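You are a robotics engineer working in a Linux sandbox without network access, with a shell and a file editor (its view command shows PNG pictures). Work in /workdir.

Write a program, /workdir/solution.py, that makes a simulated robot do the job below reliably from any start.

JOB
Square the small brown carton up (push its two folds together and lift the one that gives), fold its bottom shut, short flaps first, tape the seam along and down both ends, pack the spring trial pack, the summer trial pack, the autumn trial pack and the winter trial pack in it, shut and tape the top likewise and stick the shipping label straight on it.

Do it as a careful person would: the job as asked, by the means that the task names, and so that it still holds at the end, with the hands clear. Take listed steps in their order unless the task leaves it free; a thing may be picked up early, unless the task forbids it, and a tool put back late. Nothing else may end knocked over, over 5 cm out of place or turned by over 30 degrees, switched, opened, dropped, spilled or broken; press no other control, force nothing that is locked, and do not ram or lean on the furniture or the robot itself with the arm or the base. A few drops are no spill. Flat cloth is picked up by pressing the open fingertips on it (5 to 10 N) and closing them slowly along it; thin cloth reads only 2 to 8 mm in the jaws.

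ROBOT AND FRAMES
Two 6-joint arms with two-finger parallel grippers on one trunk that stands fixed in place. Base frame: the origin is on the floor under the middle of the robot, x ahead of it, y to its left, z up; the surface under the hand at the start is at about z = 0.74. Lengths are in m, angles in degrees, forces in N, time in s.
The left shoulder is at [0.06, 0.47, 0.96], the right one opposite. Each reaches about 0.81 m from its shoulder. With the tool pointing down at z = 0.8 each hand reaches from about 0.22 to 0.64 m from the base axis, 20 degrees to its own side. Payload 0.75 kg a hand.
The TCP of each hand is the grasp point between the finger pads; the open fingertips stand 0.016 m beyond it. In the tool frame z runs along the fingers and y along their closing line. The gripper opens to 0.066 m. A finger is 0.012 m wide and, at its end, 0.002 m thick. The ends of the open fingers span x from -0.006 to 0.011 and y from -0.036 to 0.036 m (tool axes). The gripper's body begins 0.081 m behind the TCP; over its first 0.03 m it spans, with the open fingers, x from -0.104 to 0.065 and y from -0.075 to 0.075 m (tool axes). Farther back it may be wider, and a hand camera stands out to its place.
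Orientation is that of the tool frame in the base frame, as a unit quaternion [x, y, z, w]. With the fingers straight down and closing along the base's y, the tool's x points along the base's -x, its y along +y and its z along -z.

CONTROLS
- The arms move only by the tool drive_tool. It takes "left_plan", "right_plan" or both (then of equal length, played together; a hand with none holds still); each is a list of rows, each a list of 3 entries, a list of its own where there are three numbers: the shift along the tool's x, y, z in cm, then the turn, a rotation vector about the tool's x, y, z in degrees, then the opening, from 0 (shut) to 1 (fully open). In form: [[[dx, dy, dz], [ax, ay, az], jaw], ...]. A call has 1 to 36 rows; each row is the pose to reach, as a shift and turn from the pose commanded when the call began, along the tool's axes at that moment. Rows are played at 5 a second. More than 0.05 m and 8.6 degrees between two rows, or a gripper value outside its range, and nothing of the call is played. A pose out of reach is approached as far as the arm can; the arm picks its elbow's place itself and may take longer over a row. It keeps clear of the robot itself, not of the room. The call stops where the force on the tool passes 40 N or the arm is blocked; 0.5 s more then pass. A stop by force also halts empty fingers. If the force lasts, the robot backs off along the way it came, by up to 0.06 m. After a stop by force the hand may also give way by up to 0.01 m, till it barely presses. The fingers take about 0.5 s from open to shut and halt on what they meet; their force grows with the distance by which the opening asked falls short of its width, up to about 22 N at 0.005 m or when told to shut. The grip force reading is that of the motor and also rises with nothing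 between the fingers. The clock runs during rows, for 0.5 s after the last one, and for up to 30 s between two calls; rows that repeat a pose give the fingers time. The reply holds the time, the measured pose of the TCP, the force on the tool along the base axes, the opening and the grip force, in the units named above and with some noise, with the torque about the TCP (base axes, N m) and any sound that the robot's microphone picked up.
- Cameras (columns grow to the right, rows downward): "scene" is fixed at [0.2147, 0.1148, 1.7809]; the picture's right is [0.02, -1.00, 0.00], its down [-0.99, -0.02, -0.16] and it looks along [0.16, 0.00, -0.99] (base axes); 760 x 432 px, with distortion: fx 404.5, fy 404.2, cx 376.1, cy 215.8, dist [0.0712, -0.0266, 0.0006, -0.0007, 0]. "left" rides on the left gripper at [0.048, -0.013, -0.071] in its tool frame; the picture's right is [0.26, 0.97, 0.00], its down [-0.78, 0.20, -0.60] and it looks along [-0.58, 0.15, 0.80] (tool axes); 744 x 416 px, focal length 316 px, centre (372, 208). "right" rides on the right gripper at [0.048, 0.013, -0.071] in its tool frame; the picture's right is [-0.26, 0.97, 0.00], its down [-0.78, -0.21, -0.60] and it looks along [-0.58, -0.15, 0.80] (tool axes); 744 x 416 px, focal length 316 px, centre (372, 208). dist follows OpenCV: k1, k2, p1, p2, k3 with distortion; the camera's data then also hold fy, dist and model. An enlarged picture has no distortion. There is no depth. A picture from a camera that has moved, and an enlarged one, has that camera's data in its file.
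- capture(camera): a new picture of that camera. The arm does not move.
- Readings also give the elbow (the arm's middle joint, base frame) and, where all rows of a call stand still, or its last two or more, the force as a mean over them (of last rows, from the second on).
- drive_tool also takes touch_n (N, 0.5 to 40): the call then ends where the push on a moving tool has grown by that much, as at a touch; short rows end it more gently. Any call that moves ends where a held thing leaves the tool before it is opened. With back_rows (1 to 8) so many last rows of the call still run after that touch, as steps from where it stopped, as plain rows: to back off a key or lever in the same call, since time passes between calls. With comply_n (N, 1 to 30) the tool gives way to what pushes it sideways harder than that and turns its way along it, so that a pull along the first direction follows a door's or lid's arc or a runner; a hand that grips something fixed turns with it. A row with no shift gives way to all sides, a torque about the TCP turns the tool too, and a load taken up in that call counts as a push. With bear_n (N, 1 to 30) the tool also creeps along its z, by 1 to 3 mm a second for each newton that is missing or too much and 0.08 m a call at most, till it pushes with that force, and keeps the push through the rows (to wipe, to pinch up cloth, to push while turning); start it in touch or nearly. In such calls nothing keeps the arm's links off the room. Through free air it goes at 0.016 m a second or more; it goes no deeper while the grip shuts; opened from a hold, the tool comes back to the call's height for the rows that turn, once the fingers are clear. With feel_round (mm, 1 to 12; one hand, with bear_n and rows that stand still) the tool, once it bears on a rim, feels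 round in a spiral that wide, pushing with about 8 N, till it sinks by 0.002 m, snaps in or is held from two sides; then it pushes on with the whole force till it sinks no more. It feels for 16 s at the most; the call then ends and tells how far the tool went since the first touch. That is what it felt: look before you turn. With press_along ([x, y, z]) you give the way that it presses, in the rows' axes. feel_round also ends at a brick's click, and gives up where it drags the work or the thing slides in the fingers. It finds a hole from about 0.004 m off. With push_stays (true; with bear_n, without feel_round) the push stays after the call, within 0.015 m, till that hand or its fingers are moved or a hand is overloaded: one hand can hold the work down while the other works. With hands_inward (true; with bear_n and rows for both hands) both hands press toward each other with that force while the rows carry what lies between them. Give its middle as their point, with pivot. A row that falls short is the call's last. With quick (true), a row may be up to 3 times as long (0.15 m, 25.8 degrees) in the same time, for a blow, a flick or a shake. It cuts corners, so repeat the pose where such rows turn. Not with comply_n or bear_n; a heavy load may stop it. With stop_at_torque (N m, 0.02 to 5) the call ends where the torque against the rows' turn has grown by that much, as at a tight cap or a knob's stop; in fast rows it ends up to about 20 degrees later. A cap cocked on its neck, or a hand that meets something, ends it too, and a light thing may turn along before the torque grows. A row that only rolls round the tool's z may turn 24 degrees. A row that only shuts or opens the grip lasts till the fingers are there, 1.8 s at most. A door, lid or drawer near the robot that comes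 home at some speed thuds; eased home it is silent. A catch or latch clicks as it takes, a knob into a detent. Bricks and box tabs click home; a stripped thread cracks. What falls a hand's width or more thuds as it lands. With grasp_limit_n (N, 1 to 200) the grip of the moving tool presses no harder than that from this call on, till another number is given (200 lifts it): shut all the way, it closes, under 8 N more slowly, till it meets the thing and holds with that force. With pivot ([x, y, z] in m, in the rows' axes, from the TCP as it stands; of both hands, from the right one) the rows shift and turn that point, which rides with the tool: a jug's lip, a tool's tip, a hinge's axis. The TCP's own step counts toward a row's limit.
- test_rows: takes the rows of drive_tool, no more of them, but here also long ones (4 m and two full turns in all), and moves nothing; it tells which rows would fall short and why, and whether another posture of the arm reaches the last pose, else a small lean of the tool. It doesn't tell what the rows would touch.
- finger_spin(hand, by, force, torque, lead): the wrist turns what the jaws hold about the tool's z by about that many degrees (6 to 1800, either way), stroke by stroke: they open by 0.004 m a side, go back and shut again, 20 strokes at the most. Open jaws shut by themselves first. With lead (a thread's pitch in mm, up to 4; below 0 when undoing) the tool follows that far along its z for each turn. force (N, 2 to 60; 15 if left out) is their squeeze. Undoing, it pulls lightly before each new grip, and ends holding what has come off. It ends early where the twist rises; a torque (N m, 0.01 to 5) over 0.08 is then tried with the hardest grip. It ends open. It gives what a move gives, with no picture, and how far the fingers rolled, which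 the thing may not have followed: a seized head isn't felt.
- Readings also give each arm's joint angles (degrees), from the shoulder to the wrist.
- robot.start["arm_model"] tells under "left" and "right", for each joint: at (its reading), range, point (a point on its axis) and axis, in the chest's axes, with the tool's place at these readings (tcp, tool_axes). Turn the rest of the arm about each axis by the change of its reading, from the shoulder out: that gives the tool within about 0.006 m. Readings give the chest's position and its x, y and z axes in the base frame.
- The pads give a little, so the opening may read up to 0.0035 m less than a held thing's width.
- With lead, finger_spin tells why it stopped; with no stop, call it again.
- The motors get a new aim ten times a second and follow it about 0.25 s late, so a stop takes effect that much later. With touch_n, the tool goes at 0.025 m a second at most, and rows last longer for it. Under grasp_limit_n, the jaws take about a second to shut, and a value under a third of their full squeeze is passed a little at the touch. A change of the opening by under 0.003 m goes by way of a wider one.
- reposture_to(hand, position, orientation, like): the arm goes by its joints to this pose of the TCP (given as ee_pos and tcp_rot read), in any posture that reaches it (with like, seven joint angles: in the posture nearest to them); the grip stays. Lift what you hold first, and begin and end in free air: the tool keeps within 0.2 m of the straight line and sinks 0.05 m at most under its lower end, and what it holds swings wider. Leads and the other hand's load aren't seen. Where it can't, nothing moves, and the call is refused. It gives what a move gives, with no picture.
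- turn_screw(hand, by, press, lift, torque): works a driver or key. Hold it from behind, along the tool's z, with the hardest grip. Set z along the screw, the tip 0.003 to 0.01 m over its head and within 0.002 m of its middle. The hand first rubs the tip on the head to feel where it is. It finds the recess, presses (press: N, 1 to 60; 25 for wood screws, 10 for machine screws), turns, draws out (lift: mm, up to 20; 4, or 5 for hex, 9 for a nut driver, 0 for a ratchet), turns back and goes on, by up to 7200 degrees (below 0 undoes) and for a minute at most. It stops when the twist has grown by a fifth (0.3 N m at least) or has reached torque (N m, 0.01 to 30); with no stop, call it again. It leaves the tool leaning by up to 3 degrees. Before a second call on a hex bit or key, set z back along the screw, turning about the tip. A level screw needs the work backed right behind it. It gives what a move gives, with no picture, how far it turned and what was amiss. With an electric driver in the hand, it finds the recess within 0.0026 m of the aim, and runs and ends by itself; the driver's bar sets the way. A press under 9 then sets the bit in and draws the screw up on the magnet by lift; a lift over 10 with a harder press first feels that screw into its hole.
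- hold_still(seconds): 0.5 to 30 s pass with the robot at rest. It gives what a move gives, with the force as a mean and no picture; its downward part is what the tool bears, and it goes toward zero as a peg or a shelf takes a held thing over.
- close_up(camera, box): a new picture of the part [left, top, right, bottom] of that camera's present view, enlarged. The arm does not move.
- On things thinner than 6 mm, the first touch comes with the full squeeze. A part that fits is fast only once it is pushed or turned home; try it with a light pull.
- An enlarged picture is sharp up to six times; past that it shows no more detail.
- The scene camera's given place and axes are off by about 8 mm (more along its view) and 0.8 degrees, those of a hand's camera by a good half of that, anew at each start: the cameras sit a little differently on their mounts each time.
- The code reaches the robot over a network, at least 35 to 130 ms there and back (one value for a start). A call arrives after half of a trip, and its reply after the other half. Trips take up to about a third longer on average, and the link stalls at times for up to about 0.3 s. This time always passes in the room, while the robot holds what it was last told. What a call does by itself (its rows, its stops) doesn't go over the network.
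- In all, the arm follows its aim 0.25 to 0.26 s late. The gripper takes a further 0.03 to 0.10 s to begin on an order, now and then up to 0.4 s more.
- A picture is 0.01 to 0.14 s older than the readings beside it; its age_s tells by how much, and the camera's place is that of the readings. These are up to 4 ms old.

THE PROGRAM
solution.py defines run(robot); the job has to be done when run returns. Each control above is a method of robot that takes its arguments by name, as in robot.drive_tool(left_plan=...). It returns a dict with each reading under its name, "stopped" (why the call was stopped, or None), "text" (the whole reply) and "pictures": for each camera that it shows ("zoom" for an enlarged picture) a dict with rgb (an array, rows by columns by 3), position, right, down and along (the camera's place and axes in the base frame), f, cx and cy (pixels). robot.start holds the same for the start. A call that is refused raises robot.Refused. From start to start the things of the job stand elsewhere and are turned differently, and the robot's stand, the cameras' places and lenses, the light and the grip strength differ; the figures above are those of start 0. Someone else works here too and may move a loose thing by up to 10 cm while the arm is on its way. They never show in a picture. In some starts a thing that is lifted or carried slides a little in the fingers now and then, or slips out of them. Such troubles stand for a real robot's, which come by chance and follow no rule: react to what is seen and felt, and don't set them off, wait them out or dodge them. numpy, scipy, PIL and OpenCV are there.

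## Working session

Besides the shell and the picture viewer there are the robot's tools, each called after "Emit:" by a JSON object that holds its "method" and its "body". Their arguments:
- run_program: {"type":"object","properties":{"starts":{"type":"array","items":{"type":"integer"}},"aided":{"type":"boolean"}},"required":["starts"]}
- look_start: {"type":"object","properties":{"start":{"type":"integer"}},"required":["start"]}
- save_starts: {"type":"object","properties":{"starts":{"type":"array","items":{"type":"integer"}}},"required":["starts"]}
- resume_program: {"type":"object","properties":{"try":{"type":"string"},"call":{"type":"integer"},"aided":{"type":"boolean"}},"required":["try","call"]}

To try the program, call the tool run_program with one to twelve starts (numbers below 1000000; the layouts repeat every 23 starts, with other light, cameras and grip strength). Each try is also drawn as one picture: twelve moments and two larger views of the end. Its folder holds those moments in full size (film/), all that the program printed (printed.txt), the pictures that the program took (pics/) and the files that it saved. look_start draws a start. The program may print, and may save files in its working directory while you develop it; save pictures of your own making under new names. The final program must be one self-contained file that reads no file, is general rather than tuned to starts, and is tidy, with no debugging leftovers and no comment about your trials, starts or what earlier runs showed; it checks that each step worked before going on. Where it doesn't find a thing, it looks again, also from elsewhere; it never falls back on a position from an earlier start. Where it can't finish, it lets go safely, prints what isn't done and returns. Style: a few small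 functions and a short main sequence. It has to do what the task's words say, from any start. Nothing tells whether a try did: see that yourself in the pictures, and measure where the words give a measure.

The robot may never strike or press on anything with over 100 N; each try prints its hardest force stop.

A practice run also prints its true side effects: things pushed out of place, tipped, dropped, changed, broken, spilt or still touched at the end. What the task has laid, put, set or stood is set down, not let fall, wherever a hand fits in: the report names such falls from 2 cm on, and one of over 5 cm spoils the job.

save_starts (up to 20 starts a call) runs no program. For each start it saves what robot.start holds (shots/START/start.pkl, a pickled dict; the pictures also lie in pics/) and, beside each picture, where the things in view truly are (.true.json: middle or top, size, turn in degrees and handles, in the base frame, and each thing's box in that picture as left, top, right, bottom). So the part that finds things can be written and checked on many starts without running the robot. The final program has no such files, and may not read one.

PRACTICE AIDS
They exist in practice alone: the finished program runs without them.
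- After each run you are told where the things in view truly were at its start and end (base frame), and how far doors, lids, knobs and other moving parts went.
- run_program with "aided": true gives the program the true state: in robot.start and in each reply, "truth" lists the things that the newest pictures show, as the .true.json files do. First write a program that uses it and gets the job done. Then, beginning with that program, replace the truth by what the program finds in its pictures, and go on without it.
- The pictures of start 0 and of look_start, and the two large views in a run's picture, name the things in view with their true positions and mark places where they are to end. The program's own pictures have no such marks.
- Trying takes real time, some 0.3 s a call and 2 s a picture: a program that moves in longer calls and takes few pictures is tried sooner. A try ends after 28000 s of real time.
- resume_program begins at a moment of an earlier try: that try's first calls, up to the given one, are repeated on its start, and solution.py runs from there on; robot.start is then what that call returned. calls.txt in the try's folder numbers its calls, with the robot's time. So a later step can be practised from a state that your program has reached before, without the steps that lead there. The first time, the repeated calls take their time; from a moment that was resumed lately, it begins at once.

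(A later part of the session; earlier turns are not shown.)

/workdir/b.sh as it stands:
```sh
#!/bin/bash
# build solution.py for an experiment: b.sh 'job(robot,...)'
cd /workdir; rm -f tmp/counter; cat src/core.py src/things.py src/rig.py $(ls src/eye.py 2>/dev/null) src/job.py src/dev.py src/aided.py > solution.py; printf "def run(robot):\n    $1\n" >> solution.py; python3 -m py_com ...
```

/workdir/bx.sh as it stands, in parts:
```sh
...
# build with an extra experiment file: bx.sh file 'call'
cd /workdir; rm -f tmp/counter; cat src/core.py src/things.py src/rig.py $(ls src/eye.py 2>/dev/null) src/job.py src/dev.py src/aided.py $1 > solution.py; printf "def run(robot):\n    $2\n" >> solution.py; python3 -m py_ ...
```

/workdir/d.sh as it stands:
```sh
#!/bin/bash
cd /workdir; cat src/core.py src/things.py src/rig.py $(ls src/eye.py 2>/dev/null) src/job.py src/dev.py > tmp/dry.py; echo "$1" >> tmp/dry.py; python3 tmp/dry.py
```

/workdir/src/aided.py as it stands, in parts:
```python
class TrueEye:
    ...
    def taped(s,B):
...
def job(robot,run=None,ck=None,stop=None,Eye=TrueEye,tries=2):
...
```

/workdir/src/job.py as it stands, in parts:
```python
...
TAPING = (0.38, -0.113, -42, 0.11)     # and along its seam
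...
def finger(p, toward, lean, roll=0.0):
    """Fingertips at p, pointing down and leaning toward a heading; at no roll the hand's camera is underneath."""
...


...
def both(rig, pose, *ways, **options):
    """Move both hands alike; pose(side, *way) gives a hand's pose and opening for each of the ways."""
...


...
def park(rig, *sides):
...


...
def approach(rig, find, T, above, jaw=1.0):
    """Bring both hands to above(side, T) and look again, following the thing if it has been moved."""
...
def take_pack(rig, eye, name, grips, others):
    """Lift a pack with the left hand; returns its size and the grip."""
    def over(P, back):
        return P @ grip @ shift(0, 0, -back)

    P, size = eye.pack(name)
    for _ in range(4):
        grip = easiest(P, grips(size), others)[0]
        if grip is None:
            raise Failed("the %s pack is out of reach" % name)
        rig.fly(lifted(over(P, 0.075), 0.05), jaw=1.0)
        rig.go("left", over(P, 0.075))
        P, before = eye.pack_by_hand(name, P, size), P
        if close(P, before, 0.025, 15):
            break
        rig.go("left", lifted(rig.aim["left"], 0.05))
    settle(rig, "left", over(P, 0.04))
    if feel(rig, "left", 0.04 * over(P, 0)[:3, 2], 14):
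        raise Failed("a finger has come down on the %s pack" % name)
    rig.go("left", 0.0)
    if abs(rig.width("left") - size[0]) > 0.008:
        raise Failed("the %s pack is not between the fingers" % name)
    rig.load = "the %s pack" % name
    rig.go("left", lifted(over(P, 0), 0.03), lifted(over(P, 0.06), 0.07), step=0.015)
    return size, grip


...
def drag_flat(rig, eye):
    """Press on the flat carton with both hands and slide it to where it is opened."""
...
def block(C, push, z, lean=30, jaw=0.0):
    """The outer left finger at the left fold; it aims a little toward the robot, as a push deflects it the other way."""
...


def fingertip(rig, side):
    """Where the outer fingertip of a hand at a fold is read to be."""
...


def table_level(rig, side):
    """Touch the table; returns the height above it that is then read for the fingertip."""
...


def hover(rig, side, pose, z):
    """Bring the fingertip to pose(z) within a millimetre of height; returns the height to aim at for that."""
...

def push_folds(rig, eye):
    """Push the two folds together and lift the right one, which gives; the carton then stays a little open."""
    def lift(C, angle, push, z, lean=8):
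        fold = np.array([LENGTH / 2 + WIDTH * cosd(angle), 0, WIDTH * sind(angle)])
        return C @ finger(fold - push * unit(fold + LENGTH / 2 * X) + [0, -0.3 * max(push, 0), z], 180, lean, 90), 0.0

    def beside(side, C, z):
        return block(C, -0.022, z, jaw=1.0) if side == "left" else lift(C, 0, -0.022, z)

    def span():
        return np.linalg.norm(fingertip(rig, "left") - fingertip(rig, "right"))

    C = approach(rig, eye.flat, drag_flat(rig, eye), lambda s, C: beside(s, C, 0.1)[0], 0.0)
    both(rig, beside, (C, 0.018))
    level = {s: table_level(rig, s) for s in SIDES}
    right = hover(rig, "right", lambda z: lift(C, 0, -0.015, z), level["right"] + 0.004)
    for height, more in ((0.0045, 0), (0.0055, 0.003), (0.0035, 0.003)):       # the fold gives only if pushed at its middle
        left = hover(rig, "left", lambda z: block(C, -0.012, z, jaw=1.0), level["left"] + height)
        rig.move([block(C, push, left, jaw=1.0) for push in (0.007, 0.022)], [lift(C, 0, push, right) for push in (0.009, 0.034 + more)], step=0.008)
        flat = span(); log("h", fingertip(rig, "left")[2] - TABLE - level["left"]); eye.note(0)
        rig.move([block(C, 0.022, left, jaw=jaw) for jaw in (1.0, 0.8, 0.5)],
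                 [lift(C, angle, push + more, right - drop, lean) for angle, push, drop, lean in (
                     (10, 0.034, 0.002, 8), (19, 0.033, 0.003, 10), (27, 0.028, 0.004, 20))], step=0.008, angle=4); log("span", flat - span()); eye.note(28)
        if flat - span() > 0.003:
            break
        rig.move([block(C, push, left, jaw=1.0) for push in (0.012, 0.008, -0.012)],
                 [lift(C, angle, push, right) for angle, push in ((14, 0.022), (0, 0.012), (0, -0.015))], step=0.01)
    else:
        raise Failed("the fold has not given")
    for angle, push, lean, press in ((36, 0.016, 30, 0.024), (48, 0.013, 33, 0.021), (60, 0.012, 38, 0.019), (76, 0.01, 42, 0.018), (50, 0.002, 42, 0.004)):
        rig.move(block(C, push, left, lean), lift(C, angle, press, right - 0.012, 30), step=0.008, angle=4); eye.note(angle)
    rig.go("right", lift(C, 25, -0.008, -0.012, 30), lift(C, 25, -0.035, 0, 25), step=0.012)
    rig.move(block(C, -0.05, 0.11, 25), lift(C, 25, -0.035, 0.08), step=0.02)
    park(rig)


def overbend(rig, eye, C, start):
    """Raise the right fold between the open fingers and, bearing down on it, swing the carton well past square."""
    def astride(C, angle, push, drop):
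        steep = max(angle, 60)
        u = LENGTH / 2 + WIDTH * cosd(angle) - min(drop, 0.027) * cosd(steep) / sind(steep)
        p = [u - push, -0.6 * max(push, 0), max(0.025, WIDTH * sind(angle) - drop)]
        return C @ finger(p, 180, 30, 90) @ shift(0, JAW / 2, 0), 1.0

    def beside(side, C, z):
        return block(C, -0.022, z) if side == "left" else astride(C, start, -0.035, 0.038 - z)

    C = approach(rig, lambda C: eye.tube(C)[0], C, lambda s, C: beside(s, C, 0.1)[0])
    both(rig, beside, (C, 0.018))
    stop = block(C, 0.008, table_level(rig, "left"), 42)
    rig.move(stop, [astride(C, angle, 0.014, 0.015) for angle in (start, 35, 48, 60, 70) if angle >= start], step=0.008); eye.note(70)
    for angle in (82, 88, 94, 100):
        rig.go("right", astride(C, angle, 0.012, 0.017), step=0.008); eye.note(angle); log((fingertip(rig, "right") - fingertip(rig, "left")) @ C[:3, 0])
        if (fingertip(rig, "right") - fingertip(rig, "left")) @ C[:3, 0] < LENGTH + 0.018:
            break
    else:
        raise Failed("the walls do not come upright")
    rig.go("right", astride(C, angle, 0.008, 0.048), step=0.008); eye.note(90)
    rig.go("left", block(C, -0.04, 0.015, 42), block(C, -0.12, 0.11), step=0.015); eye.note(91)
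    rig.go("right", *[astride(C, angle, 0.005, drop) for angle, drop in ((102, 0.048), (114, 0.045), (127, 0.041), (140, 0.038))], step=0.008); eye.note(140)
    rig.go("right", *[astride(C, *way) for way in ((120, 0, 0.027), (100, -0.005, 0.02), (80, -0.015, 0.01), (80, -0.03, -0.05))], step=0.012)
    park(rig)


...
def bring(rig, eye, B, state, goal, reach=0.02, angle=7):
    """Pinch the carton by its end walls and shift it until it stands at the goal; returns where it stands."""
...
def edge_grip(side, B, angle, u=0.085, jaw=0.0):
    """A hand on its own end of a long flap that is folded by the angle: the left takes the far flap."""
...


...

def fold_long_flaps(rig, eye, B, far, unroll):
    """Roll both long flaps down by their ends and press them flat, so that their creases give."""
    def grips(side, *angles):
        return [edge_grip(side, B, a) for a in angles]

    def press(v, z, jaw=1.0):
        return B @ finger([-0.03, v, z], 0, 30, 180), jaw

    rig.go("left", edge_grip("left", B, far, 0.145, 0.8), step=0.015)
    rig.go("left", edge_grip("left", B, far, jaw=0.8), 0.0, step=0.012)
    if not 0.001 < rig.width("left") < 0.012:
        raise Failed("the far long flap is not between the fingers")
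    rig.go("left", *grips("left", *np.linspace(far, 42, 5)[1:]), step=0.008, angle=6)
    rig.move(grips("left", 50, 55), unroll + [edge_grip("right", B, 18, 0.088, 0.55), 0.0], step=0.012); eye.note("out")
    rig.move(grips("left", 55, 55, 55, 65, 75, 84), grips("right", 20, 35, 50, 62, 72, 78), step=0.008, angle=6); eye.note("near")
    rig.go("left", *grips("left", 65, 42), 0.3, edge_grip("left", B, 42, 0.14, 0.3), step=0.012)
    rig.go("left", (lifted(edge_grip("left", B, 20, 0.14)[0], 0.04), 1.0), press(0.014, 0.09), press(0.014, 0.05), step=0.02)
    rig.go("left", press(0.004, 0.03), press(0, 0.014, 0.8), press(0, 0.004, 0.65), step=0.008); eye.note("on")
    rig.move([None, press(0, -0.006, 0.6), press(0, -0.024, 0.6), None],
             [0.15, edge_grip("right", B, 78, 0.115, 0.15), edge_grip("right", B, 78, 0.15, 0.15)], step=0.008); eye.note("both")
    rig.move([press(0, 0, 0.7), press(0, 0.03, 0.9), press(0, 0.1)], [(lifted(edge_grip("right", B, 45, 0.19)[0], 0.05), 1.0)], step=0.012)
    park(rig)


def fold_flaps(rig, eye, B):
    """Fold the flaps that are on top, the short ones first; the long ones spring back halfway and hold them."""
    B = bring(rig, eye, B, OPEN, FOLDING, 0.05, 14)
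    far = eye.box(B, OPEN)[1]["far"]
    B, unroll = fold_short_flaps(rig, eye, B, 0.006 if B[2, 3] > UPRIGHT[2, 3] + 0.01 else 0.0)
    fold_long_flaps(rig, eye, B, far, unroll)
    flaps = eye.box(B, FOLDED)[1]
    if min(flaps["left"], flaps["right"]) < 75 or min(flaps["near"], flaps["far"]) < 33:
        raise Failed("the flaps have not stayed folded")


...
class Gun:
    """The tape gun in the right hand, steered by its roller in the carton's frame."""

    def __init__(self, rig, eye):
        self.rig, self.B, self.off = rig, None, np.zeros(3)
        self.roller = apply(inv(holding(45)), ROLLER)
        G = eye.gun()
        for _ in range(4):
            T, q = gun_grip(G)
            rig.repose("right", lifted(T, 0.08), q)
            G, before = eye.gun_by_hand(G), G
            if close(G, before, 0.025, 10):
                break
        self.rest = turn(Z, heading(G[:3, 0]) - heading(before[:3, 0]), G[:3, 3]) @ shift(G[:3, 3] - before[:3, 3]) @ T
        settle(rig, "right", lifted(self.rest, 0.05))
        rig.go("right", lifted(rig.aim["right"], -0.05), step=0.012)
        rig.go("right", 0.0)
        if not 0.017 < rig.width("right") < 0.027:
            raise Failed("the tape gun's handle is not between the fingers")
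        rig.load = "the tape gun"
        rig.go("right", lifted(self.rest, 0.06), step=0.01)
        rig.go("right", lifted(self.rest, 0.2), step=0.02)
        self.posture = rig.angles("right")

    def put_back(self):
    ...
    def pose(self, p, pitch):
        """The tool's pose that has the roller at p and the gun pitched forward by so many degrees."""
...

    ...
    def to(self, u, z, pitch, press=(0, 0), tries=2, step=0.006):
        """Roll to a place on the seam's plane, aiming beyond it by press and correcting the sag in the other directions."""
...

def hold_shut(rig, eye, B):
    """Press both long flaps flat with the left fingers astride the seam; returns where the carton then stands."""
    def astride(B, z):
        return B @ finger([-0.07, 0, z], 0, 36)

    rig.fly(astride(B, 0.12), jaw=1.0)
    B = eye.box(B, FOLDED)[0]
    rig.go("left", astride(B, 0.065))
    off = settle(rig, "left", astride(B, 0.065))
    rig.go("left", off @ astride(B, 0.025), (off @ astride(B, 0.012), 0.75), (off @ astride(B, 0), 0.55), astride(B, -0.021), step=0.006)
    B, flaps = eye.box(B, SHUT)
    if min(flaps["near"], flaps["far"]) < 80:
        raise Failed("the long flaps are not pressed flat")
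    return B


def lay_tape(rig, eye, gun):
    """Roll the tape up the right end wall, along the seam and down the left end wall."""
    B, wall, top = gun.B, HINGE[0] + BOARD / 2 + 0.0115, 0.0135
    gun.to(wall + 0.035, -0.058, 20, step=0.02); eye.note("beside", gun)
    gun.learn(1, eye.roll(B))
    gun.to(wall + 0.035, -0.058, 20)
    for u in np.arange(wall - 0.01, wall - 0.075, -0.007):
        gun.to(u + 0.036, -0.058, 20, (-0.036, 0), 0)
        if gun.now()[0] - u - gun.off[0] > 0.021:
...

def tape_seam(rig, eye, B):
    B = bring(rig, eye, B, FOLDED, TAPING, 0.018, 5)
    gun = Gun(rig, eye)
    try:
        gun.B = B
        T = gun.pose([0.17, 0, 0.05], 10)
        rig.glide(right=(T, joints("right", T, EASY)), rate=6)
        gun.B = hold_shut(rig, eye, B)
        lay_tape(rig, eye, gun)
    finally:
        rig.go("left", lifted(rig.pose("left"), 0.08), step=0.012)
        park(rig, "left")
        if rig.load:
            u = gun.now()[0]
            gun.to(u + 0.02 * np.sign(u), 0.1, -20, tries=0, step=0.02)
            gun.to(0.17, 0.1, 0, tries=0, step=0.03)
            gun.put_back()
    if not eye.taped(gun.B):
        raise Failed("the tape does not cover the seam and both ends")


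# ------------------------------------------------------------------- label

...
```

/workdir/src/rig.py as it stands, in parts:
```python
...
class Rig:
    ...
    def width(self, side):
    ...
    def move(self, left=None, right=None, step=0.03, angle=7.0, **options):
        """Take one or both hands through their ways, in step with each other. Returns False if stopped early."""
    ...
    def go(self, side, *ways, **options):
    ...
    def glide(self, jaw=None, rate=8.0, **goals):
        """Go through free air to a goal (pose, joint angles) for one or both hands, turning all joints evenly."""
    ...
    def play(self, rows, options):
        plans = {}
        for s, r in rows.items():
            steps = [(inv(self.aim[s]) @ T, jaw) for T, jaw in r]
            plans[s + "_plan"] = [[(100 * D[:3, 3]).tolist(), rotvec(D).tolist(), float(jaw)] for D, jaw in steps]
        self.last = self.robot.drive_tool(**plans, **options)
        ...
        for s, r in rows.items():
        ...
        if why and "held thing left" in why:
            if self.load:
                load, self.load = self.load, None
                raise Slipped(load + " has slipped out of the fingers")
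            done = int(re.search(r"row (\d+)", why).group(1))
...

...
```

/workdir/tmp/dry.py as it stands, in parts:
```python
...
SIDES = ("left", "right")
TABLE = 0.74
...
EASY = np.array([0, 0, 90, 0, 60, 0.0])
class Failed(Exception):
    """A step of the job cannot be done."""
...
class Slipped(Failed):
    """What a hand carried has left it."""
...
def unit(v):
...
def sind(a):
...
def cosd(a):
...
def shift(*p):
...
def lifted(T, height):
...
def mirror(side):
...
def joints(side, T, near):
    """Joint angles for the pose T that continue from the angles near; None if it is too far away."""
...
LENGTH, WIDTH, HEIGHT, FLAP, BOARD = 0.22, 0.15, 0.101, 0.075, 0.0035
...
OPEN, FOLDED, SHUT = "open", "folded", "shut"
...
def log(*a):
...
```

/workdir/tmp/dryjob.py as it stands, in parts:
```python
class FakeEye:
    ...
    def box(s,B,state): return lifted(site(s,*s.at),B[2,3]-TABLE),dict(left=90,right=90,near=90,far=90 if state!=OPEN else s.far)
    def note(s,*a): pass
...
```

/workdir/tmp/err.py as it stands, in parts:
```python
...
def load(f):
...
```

View /workdir/tmp/a.png

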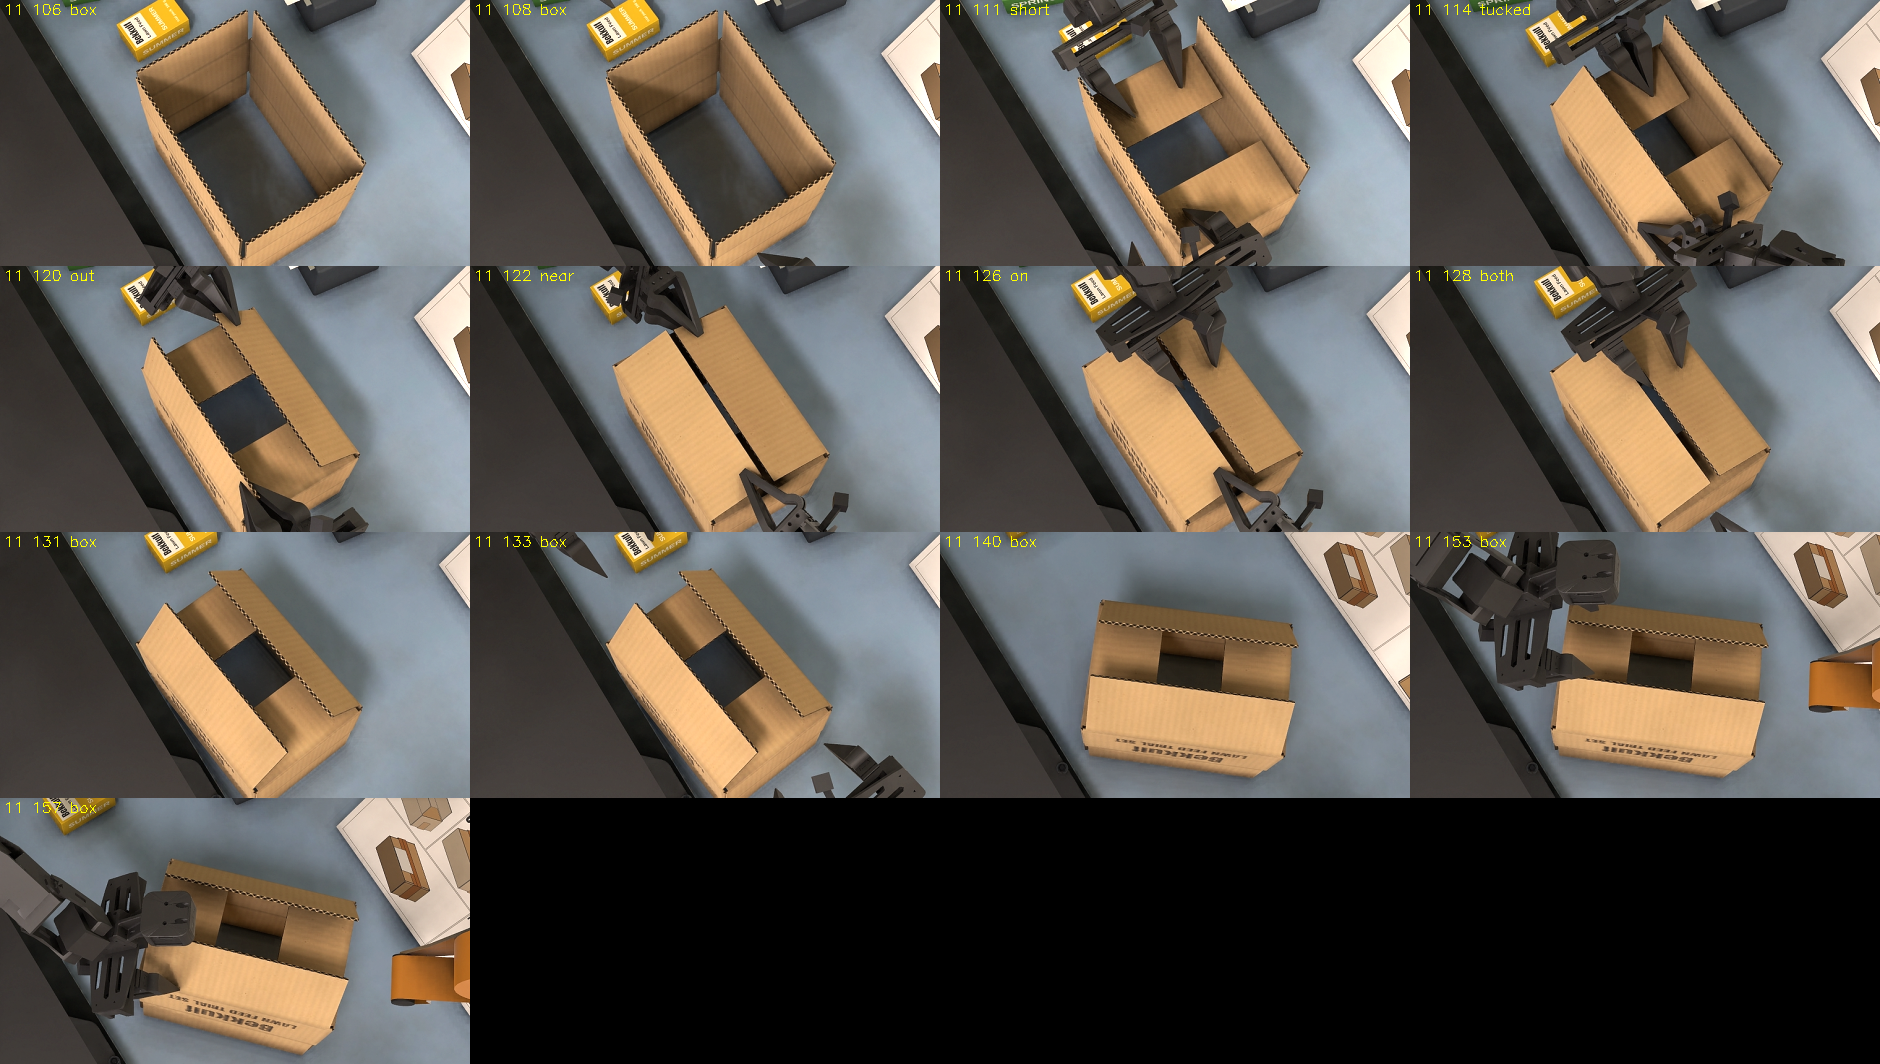

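```bash
cd /workdir && python3 - <<'EOF'
s=open('src/job.py').read()
a=s.index('def push_folds'); b=s.index('def overbend')
s=s[:a]+'''def push_folds(rig, eye):
    """Push the two folds together and lift the right one, which gives; the carton then stays a little open."""
    def lift(C, angle, push, z, lean=8):
        fold = np.array([LENGTH / 2 + WIDTH * cosd(angle), 0, WIDTH * sind(angle)])
        return C @ finger(fold - push * unit(fold + LENGTH / 2 * X) + [0, -0.3 * max(push, 0), z], 180, lean, 90), 0.0

    def beside(side, C, z):
        return block(C, -0.022, z, jaw=1.0) if side == "left" else lift(C, 0, -0.022, z)

    def squeeze(*ways):
        """The left hand, as the stronger one here, pushes the carton along by what the right fold comes in."""
        moved = [(C @ shift(WIDTH * (1 - cosd(min(way[0], 42))), 0, 0), *way) for way in ways]
        rig.move([block(D, push, left, np.interp(angle, [40, 70], [30, 42]), jaw) for D, angle, push, jaw, _ in moved],
                 [lift(D, angle, press, right - 0.0002 * angle, np.interp(angle, [28, 50], [8, 25])) for D, angle, _, _, press in moved],
                 step=0.007, angle=4)
        return np.linalg.norm(fingertip(rig, "left") - fingertip(rig, "right"))

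    C = approach(rig, eye.flat, drag_flat(rig, eye), lambda s, C: beside(s, C, 0.1)[0], 0.0)
    both(rig, beside, (C, 0.018))
    level = {s: table_level(rig, s) for s in SIDES}
    right = hover(rig, "right", lambda z: lift(C, 0, -0.015, z), level["right"] + 0.004)
    for height, press in ((0.005, 0.032), (0.0058, 0.036), (0.004, 0.036)):       # the fold gives only if pushed at its middle
        left = hover(rig, "left", lambda z: block(C, -0.012, z, jaw=1.0), level["left"] + height)
        flat = squeeze((0, 0.007, 1, 0.009), (0, 0.016, 1, press), (0, 0.024, 1, press)); log("h", fingertip(rig, "left")[2] - TABLE - level["left"]); eye.note(0)
        now = squeeze((10, 0.024, 1, press), (20, 0.024, 0.6, press), (28, 0.024, 0.2, press)); log("span", flat - now); eye.note(28)
        if now < flat - 0.003:
            break
        squeeze((14, 0.014, 1, 0.02), (0, 0.008, 1, 0.012), (0, -0.012, 1, -0.015))
    else:
        raise Failed("the fold has not given")
    for way in ((35, 0.024, 0, 0.032), (42, 0.023, 0, 0.031), (52, 0.017, 0, 0.031), (62, 0.013, 0, 0.026), (70, 0.011, 0, 0.02)):
        squeeze(way); eye.note(way[0])
    squeeze((55, 0.004, 0, 0.006), (42, 0, 0, 0))
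    C = C @ shift(0.038, 0, 0)
    rig.move([block(C, -0.01, 0.005), block(C, -0.03, 0.02), block(C, -0.05, 0.11, 25)],
             [lift(C, 28, -0.008, -0.008, 25), lift(C, 22, -0.035, 0, 20), lift(C, 22, -0.035, 0.08)], step=0.015)
    park(rig)


'''+s[b:]
s=s.replace('''((102, 0.048), (114, 0.045), (127, 0.041), (140, 0.038))], step=0.008); eye.note(140)''','''((102, 0.048), (114, 0.045), (127, 0.04), (137, 0.036))], step=0.008); eye.note(140)''')
a=s.index('def fold_long_flaps'); b=s.index('def fold_flaps')
s=s[:a]+'''def fold_long_flaps(rig, eye, B, far, unroll):
    """Roll both long flaps down by their ends, so that their creases give."""
    def grips(side, *angles):
        return [edge_grip(side, B, a) for a in angles]

    rig.go("left", edge_grip("left", B, far, 0.145, 0.8), step=0.015)
    rig.go("left", edge_grip("left", B, far, jaw=0.8), 0.0, step=0.012)
    if not 0.001 < rig.width("left") < 0.012:
        raise Failed("the far long flap is not between the fingers")
    rig.go("left", *grips("left", *np.linspace(far, 42, 5)[1:]), step=0.008, angle=6)
    rig.move(grips("left", 50, 55), unroll + [edge_grip("right", B, 18, 0.088, 0.55), 0.0], step=0.012); eye.note("out")
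    rig.move(grips("left", 55, 55, 55, 65, 75, 88), grips("right", 20, 35, 50, 62, 74, 88), step=0.008, angle=6); eye.note("near")
    both(rig, edge_grip, (B, 65), (B, 42), (B, 40, 0.085, 0.35), (B, 40, 0.145, 0.35), step=0.012)
    rig.move(**{s: (lifted(edge_grip(s, B, 20, 0.15)[0], 0.05), 1.0) for s in SIDES})
    park(rig)


'''+s[b:]
s=s.replace('min(flaps["near"], flaps["far"]) < 33','min(flaps["near"], flaps["far"]) < 28')
a=s.index('def hold_shut'); b=s.index('def lay_tape')
s=s[:a]+'''def hold_shut(rig, eye, B):
    """Press one long flap flat with each hand, then hold both with the left fingers astride the seam."""
    def press(side, B, v, z, jaw=0.0):
        m = mirror(side)
        return B @ (finger([0.03, -v, z], 165, 28, 180) if m > 0 else finger([-0.065, v, z], 0, 36)), jaw

    B = approach(rig, lambda B: eye.box(B, FOLDED)[0], B, lambda s, B: press(s, B, 0.05, 0.11)[0], 0.0)
    both(rig, press, (B, 0.05, 0.06))
    both(rig, press, (B, 0.048, 0.03), (B, 0.04, 0.008), (B, 0.036, -0.018), step=0.007); eye.note("pressed")
    rig.go("left", press("left", B, 0.036, 0.02), *[press("left", B, 0.036 * (1 - j), 0.02, j) for j in (0.25, 0.5, 0.75, 1)],
           press("left", B, 0, -0.021, 1.0), step=0.008)
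    rig.go("right", press("right", B, 0.036, 0.01), press("right", B, 0.04, 0.09), step=0.015)
    park(rig, "right")
    B, flaps = eye.box(B, SHUT)
    if min(flaps["near"], flaps["far"]) < 80:
        raise Failed("the long flaps are not pressed flat")
    return B


'''+s[b:]
a=s.index('def tape_seam'); b=s.index('# ------------------------------------------------------------------- label')
s=s[:a]+'''def tape_seam(rig, eye, B):
    B = hold_shut(rig, eye, bring(rig, eye, B, FOLDED, TAPING, 0.018, 5))
    gun = Gun(rig, eye, B)
    try:
        T = gun.pose([0.17, 0, 0.05], 10)
        rig.glide(right=(T, joints("right", T, EASY)), rate=6)
        lay_tape(rig, eye, gun)
    finally:
        rig.go("left", lifted(rig.pose("left"), 0.08), step=0.012)
        park(rig, "left")
        if rig.load:
            u = gun.now()[0]
            gun.to(u + 0.02 * np.sign(u), 0.1, -20, tries=0, step=0.02)
            gun.to(0.17, 0.1, 0, tries=0, step=0.03)
            gun.put_back()
    if not eye.taped(B):
        raise Failed("the tape does not cover the seam and both ends")


'''+s[b:]
s=s.replace("def __init__(self, rig, eye):\n        self.rig, self.B, self.off = rig, None, np.zeros(3)","def __init__(self, rig, eye, B):\n        self.rig, self.B, self.off = rig, B, np.zeros(3)")
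s=s.replace('rig.load = "the tape gun"','rig.load = "right", "the tape gun"').replace('rig.load = "the %s pack" % name','rig.load = "left", "the %s pack" % name')
open('src/job.py','w').write(s)
r=open('src/rig.py').read()
r=r.replace('''            if self.load:
                load, self.load = self.load, None
                raise Slipped(load + " has slipped out of the fingers")''','''            if self.load and self.width(self.load[0]) < 0.012:
                load, self.load = self.load[1], None
                raise Slipped(load + " has slipped out of the fingers")''')
open('src/rig.py','w').write(r)
EOF
grep -h "held thing" runs/*/log.txt | cut -c1-120 | sort | uniq -c | sort -rn | head -8; cat tmp/dryjob.py
```

```text
      1 FAILED stopped in row 5 (left hand): the held thing left the tool; the commanded pose is now the measured one
      1 FAILED stopped in row 18 (right hand): the held thing left the tool; the commanded pose is now the measured one
      1   #80 drive_tool: stopped in row 1 (right hand): the held thing left the tool; the commanded pose is now the | 
      1   #79 drive_tool: stopped in row 6 (right hand): the held thing left the tool; the commanded pose is now the | 
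      1   #79 drive_tool: stopped in row 3 (right hand): the held thing left the tool; the commanded pose is now the | 
      1   #77 drive_tool: stopped in row 3 (right hand): the held thing left the tool; the commanded pose is now the | 
      1   #75 drive_tool: stopped in row 18 (right hand): the held thing left the tool; the commanded pose is now th | 
      1   #73 drive_tool: stopped in row 16 (right hand): the held thing left the tool; the commanded pose is now th | 
class FakeEye:
    def __init__(s): s.k=0; s.edge=EDGE; s.C=site(s,*OPENING); s.far=0
    def flat(s,C=None): return s.C
    def tube(s,C=None): return s.C, s.a
    def box(s,B,state): return lifted(site(s,*s.at),B[2,3]-TABLE),dict(left=90,right=90,near=90,far=90 if state!=OPEN else s.far)
    def note(s,*a): pass
    def label(s,L=None): return place(0.62,0.2,0,0.815)
    def packed(s,n): return False
    def pack(s,n): return place(0.4,0.3+0.0*len(n),0) if n=='spring' else place(0.1,0.1),PACK
    def pack_by_hand(s,n,P,size): return P
import io,contextlib
def feel(rig,side,way,force=6):
    rig.go(side,shift(np.array(way)*0.5)@rig.aim[side]); return force<10
def T(name,f,*a,w=None):
    g=dry(); o=io.StringIO()
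    if w: g.width=lambda s:w
    with contextlib.redirect_stdout(o):
        try: f(g,e,*a)
        except Failed as x: print('FAILED',x)
    t=o.getvalue(); L=[l for l in t.split('\n') if 'dry' in l]
    out=[]
    for h in 'lr':
        m=[tuple(map(int,x)) for x in re.findall(r' %s m(-?\d+) f(\d+) e(\d+)'%h,t)]
        if m: out.append('%s: m%d f%d e%d'%(h,min(x[0] for x in m),max(x[1] for x in m),min(x[2] for x in m)))
    print(name,*out,L[-1].split()[1],[l for l in t.split('\n') if 'FAILED' in l])
    if name in SHOW: print(t)
def tape(g,e,B):
    B=e.box(B,SHUT)[0]; gun=Gun.__new__(Gun); gun.rig,gun.B,gun.off,gun.roller=g,B,np.zeros(3),apply(inv(holding(45)),ROLLER)
    T=gun.pose([0.17,0,0.05],10); g.robot.q['right']=joints('right',T,EASY); g.robot.aim['right']=g.aim['right']=T; g.last=g.robot.reply()
    hold_shut(g,e,B)
    for u,z,p in ((0.16,-0.058,20),(0.09,-0.058,20),(0.09,0.02,20),(0.085,0,10),(0.01,-0.01,-8),(-0.105,-0.01,-15),(-0.108,0.022,-25),(-0.14,0.012,-60),(-0.135,-0.008,-60),(-0.09,-0.058,-60),(-0.16,-0.055,-60),(-0.16,0.07,-45),(-0.18,0.1,-20)): gun.to(u,z,p,tries=0)
    g.go('left',lifted(g.aim['left'],0.07)); g.go('left',B @ finger([-0.03, 0.052, 0.015], -65, 50))
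for EDGE in EDGES:
    print('EDGE',EDGE); e=FakeEye(); e.at=FOLDING
    e.a=0; T('square',square_up); e.a=28; T('over',square_up)
    e.a=80; T('stand',stand_on_end)
    T('foldb',fold_flaps,UPSIDE_DOWN,w=0.004);
    T('turn',turn_over); e.at=(FOLDING[0],0.04,-86,0.065); T('foldt',fold_flaps,UPRIGHT,w=0.004); T('spread',spread_flap); T('pack1',pack,'spring',{1:0.04,-1:1},w=0.052); T('pack2',pack,'spring',{1:1,-1:0.04},w=0.052)
    T('bring',bring,UPSIDE_DOWN,FOLDED,TAPING); T('bringt',bring,UPRIGHT,FOLDED,TAPING)
    e.at=TAPING; T('tapeb',tape,UPSIDE_DOWN); T('tapet',tape,UPRIGHT)
    T('label',stick_label)
```

```bash
cd /workdir && sed -i 's/if self.load and self.width(self.load\[0\]) < 0.012:/if self.load and "(%s hand" % self.load[0] in why:/' src/rig.py && python3 - <<'EOF'
s=open('tmp/dryjob.py').read()
s=s.replace("    hold_shut(g,e,B)\n","").replace("B=e.box(B,SHUT)[0]; gun=","B=e.box(B,SHUT)[0]; hold_shut(g,e,B); gun=")
open('tmp/dryjob.py','w').write(s)
EOF
./d.sh "EDGES=(0.2,0.32); SHOW=()
$(cat tmp/dryjob.py)" | cut -c1-150; ./b.sh 'job(robot,stop=9)'
```

```text
EDGE 0.2
h 0.0050000000000001155
span 0.011412681732288987
square l: m24 f4 e85 r: m43 f6 e99 t31 ['FAILED the carton has sprung back']
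0.21848677095406926
over l: m27 f5 e97 r: m37 f4 e91 t28 ['FAILED the carton has sprung back']
stand l: m14 f8 e45 r: m14 f11 e50 t19 []
foldb l: m36 f13 e99 r: m37 f9 e99 t39 []
turn l: m8 f19 e99 r: m4 f19 e99 t27 []
foldt l: m29 f13 e99 r: m23 f10 e98 t39 []
spread l: m32 f6 e77 r: m30 f8 e75 t16 ['FAILED the long flap has not stayed open']
pack1 l: m22 f8 e54 t30 ['FAILED the spring pack is not in the carton']
pack2 l: m35 f4 e71 t25 ['FAILED the spring pack is not in the carton']
bring l: m37 f7 e81 r: m26 f10 e59 t59 ['FAILED the carton has not followed the hands']
bringt l: m29 f12 e82 r: m19 f11 e66 t59 ['FAILED the carton has not followed the hands']
tapeb l: m30 f14 e65 r: m25 f8 e49 t67 []
tapet l: m24 f18 e69 r: m20 f7 e64 t67 []
label l: m27 f5 e95 r: m28 f8 e62 t49 []
EDGE 0.32
h 0.0050000000000000044
span 0.011412681732289043
square l: m19 f4 e73 r: m37 f5 e99 t31 ['FAILED the carton has sprung back']
0.21848677095406926
over l: m22 f8 e85 r: m31 f6 e79 t28 ['FAILED the carton has sprung back']
stand l: m21 f8 e43 r: m5 f12 e49 t19 []
foldb l: m40 f12 e99 r: m32 f8 e91 t39 []
turn l: m8 f18 e99 r: m3 f18 e88 t27 []
foldt l: m27 f12 e99 r: m20 f9 e87 t39 []
spread l: m25 f7 e62 r: m35 f8 e68 t16 ['FAILED the long flap has not stayed open']
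pack1 l: m16 f8 e39 t29 ['FAILED the spring pack is not in the carton']
pack2 l: m29 f4 e60 t26 ['FAILED the spring pack is not in the carton']
bring l: m33 f8 e74 r: m19 f13 e48 t59 ['FAILED the carton has not followed the hands']
bringt l: m25 f9 e75 r: m12 f12 e56 t59 ['FAILED the carton has not followed the hands']
tapeb l: m20 f13 e47 r: m27 f8 e49 t67 []
tapet l: m16 f16 e53 r: m21 f7 e66 t67 []
label l: m27 f5 e88 r: m18 f8 e39 t50 []
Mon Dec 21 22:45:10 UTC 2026
```

```bash
cd /workdir && ./b.sh 'job(robot)'
```

```text
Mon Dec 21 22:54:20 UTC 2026
```

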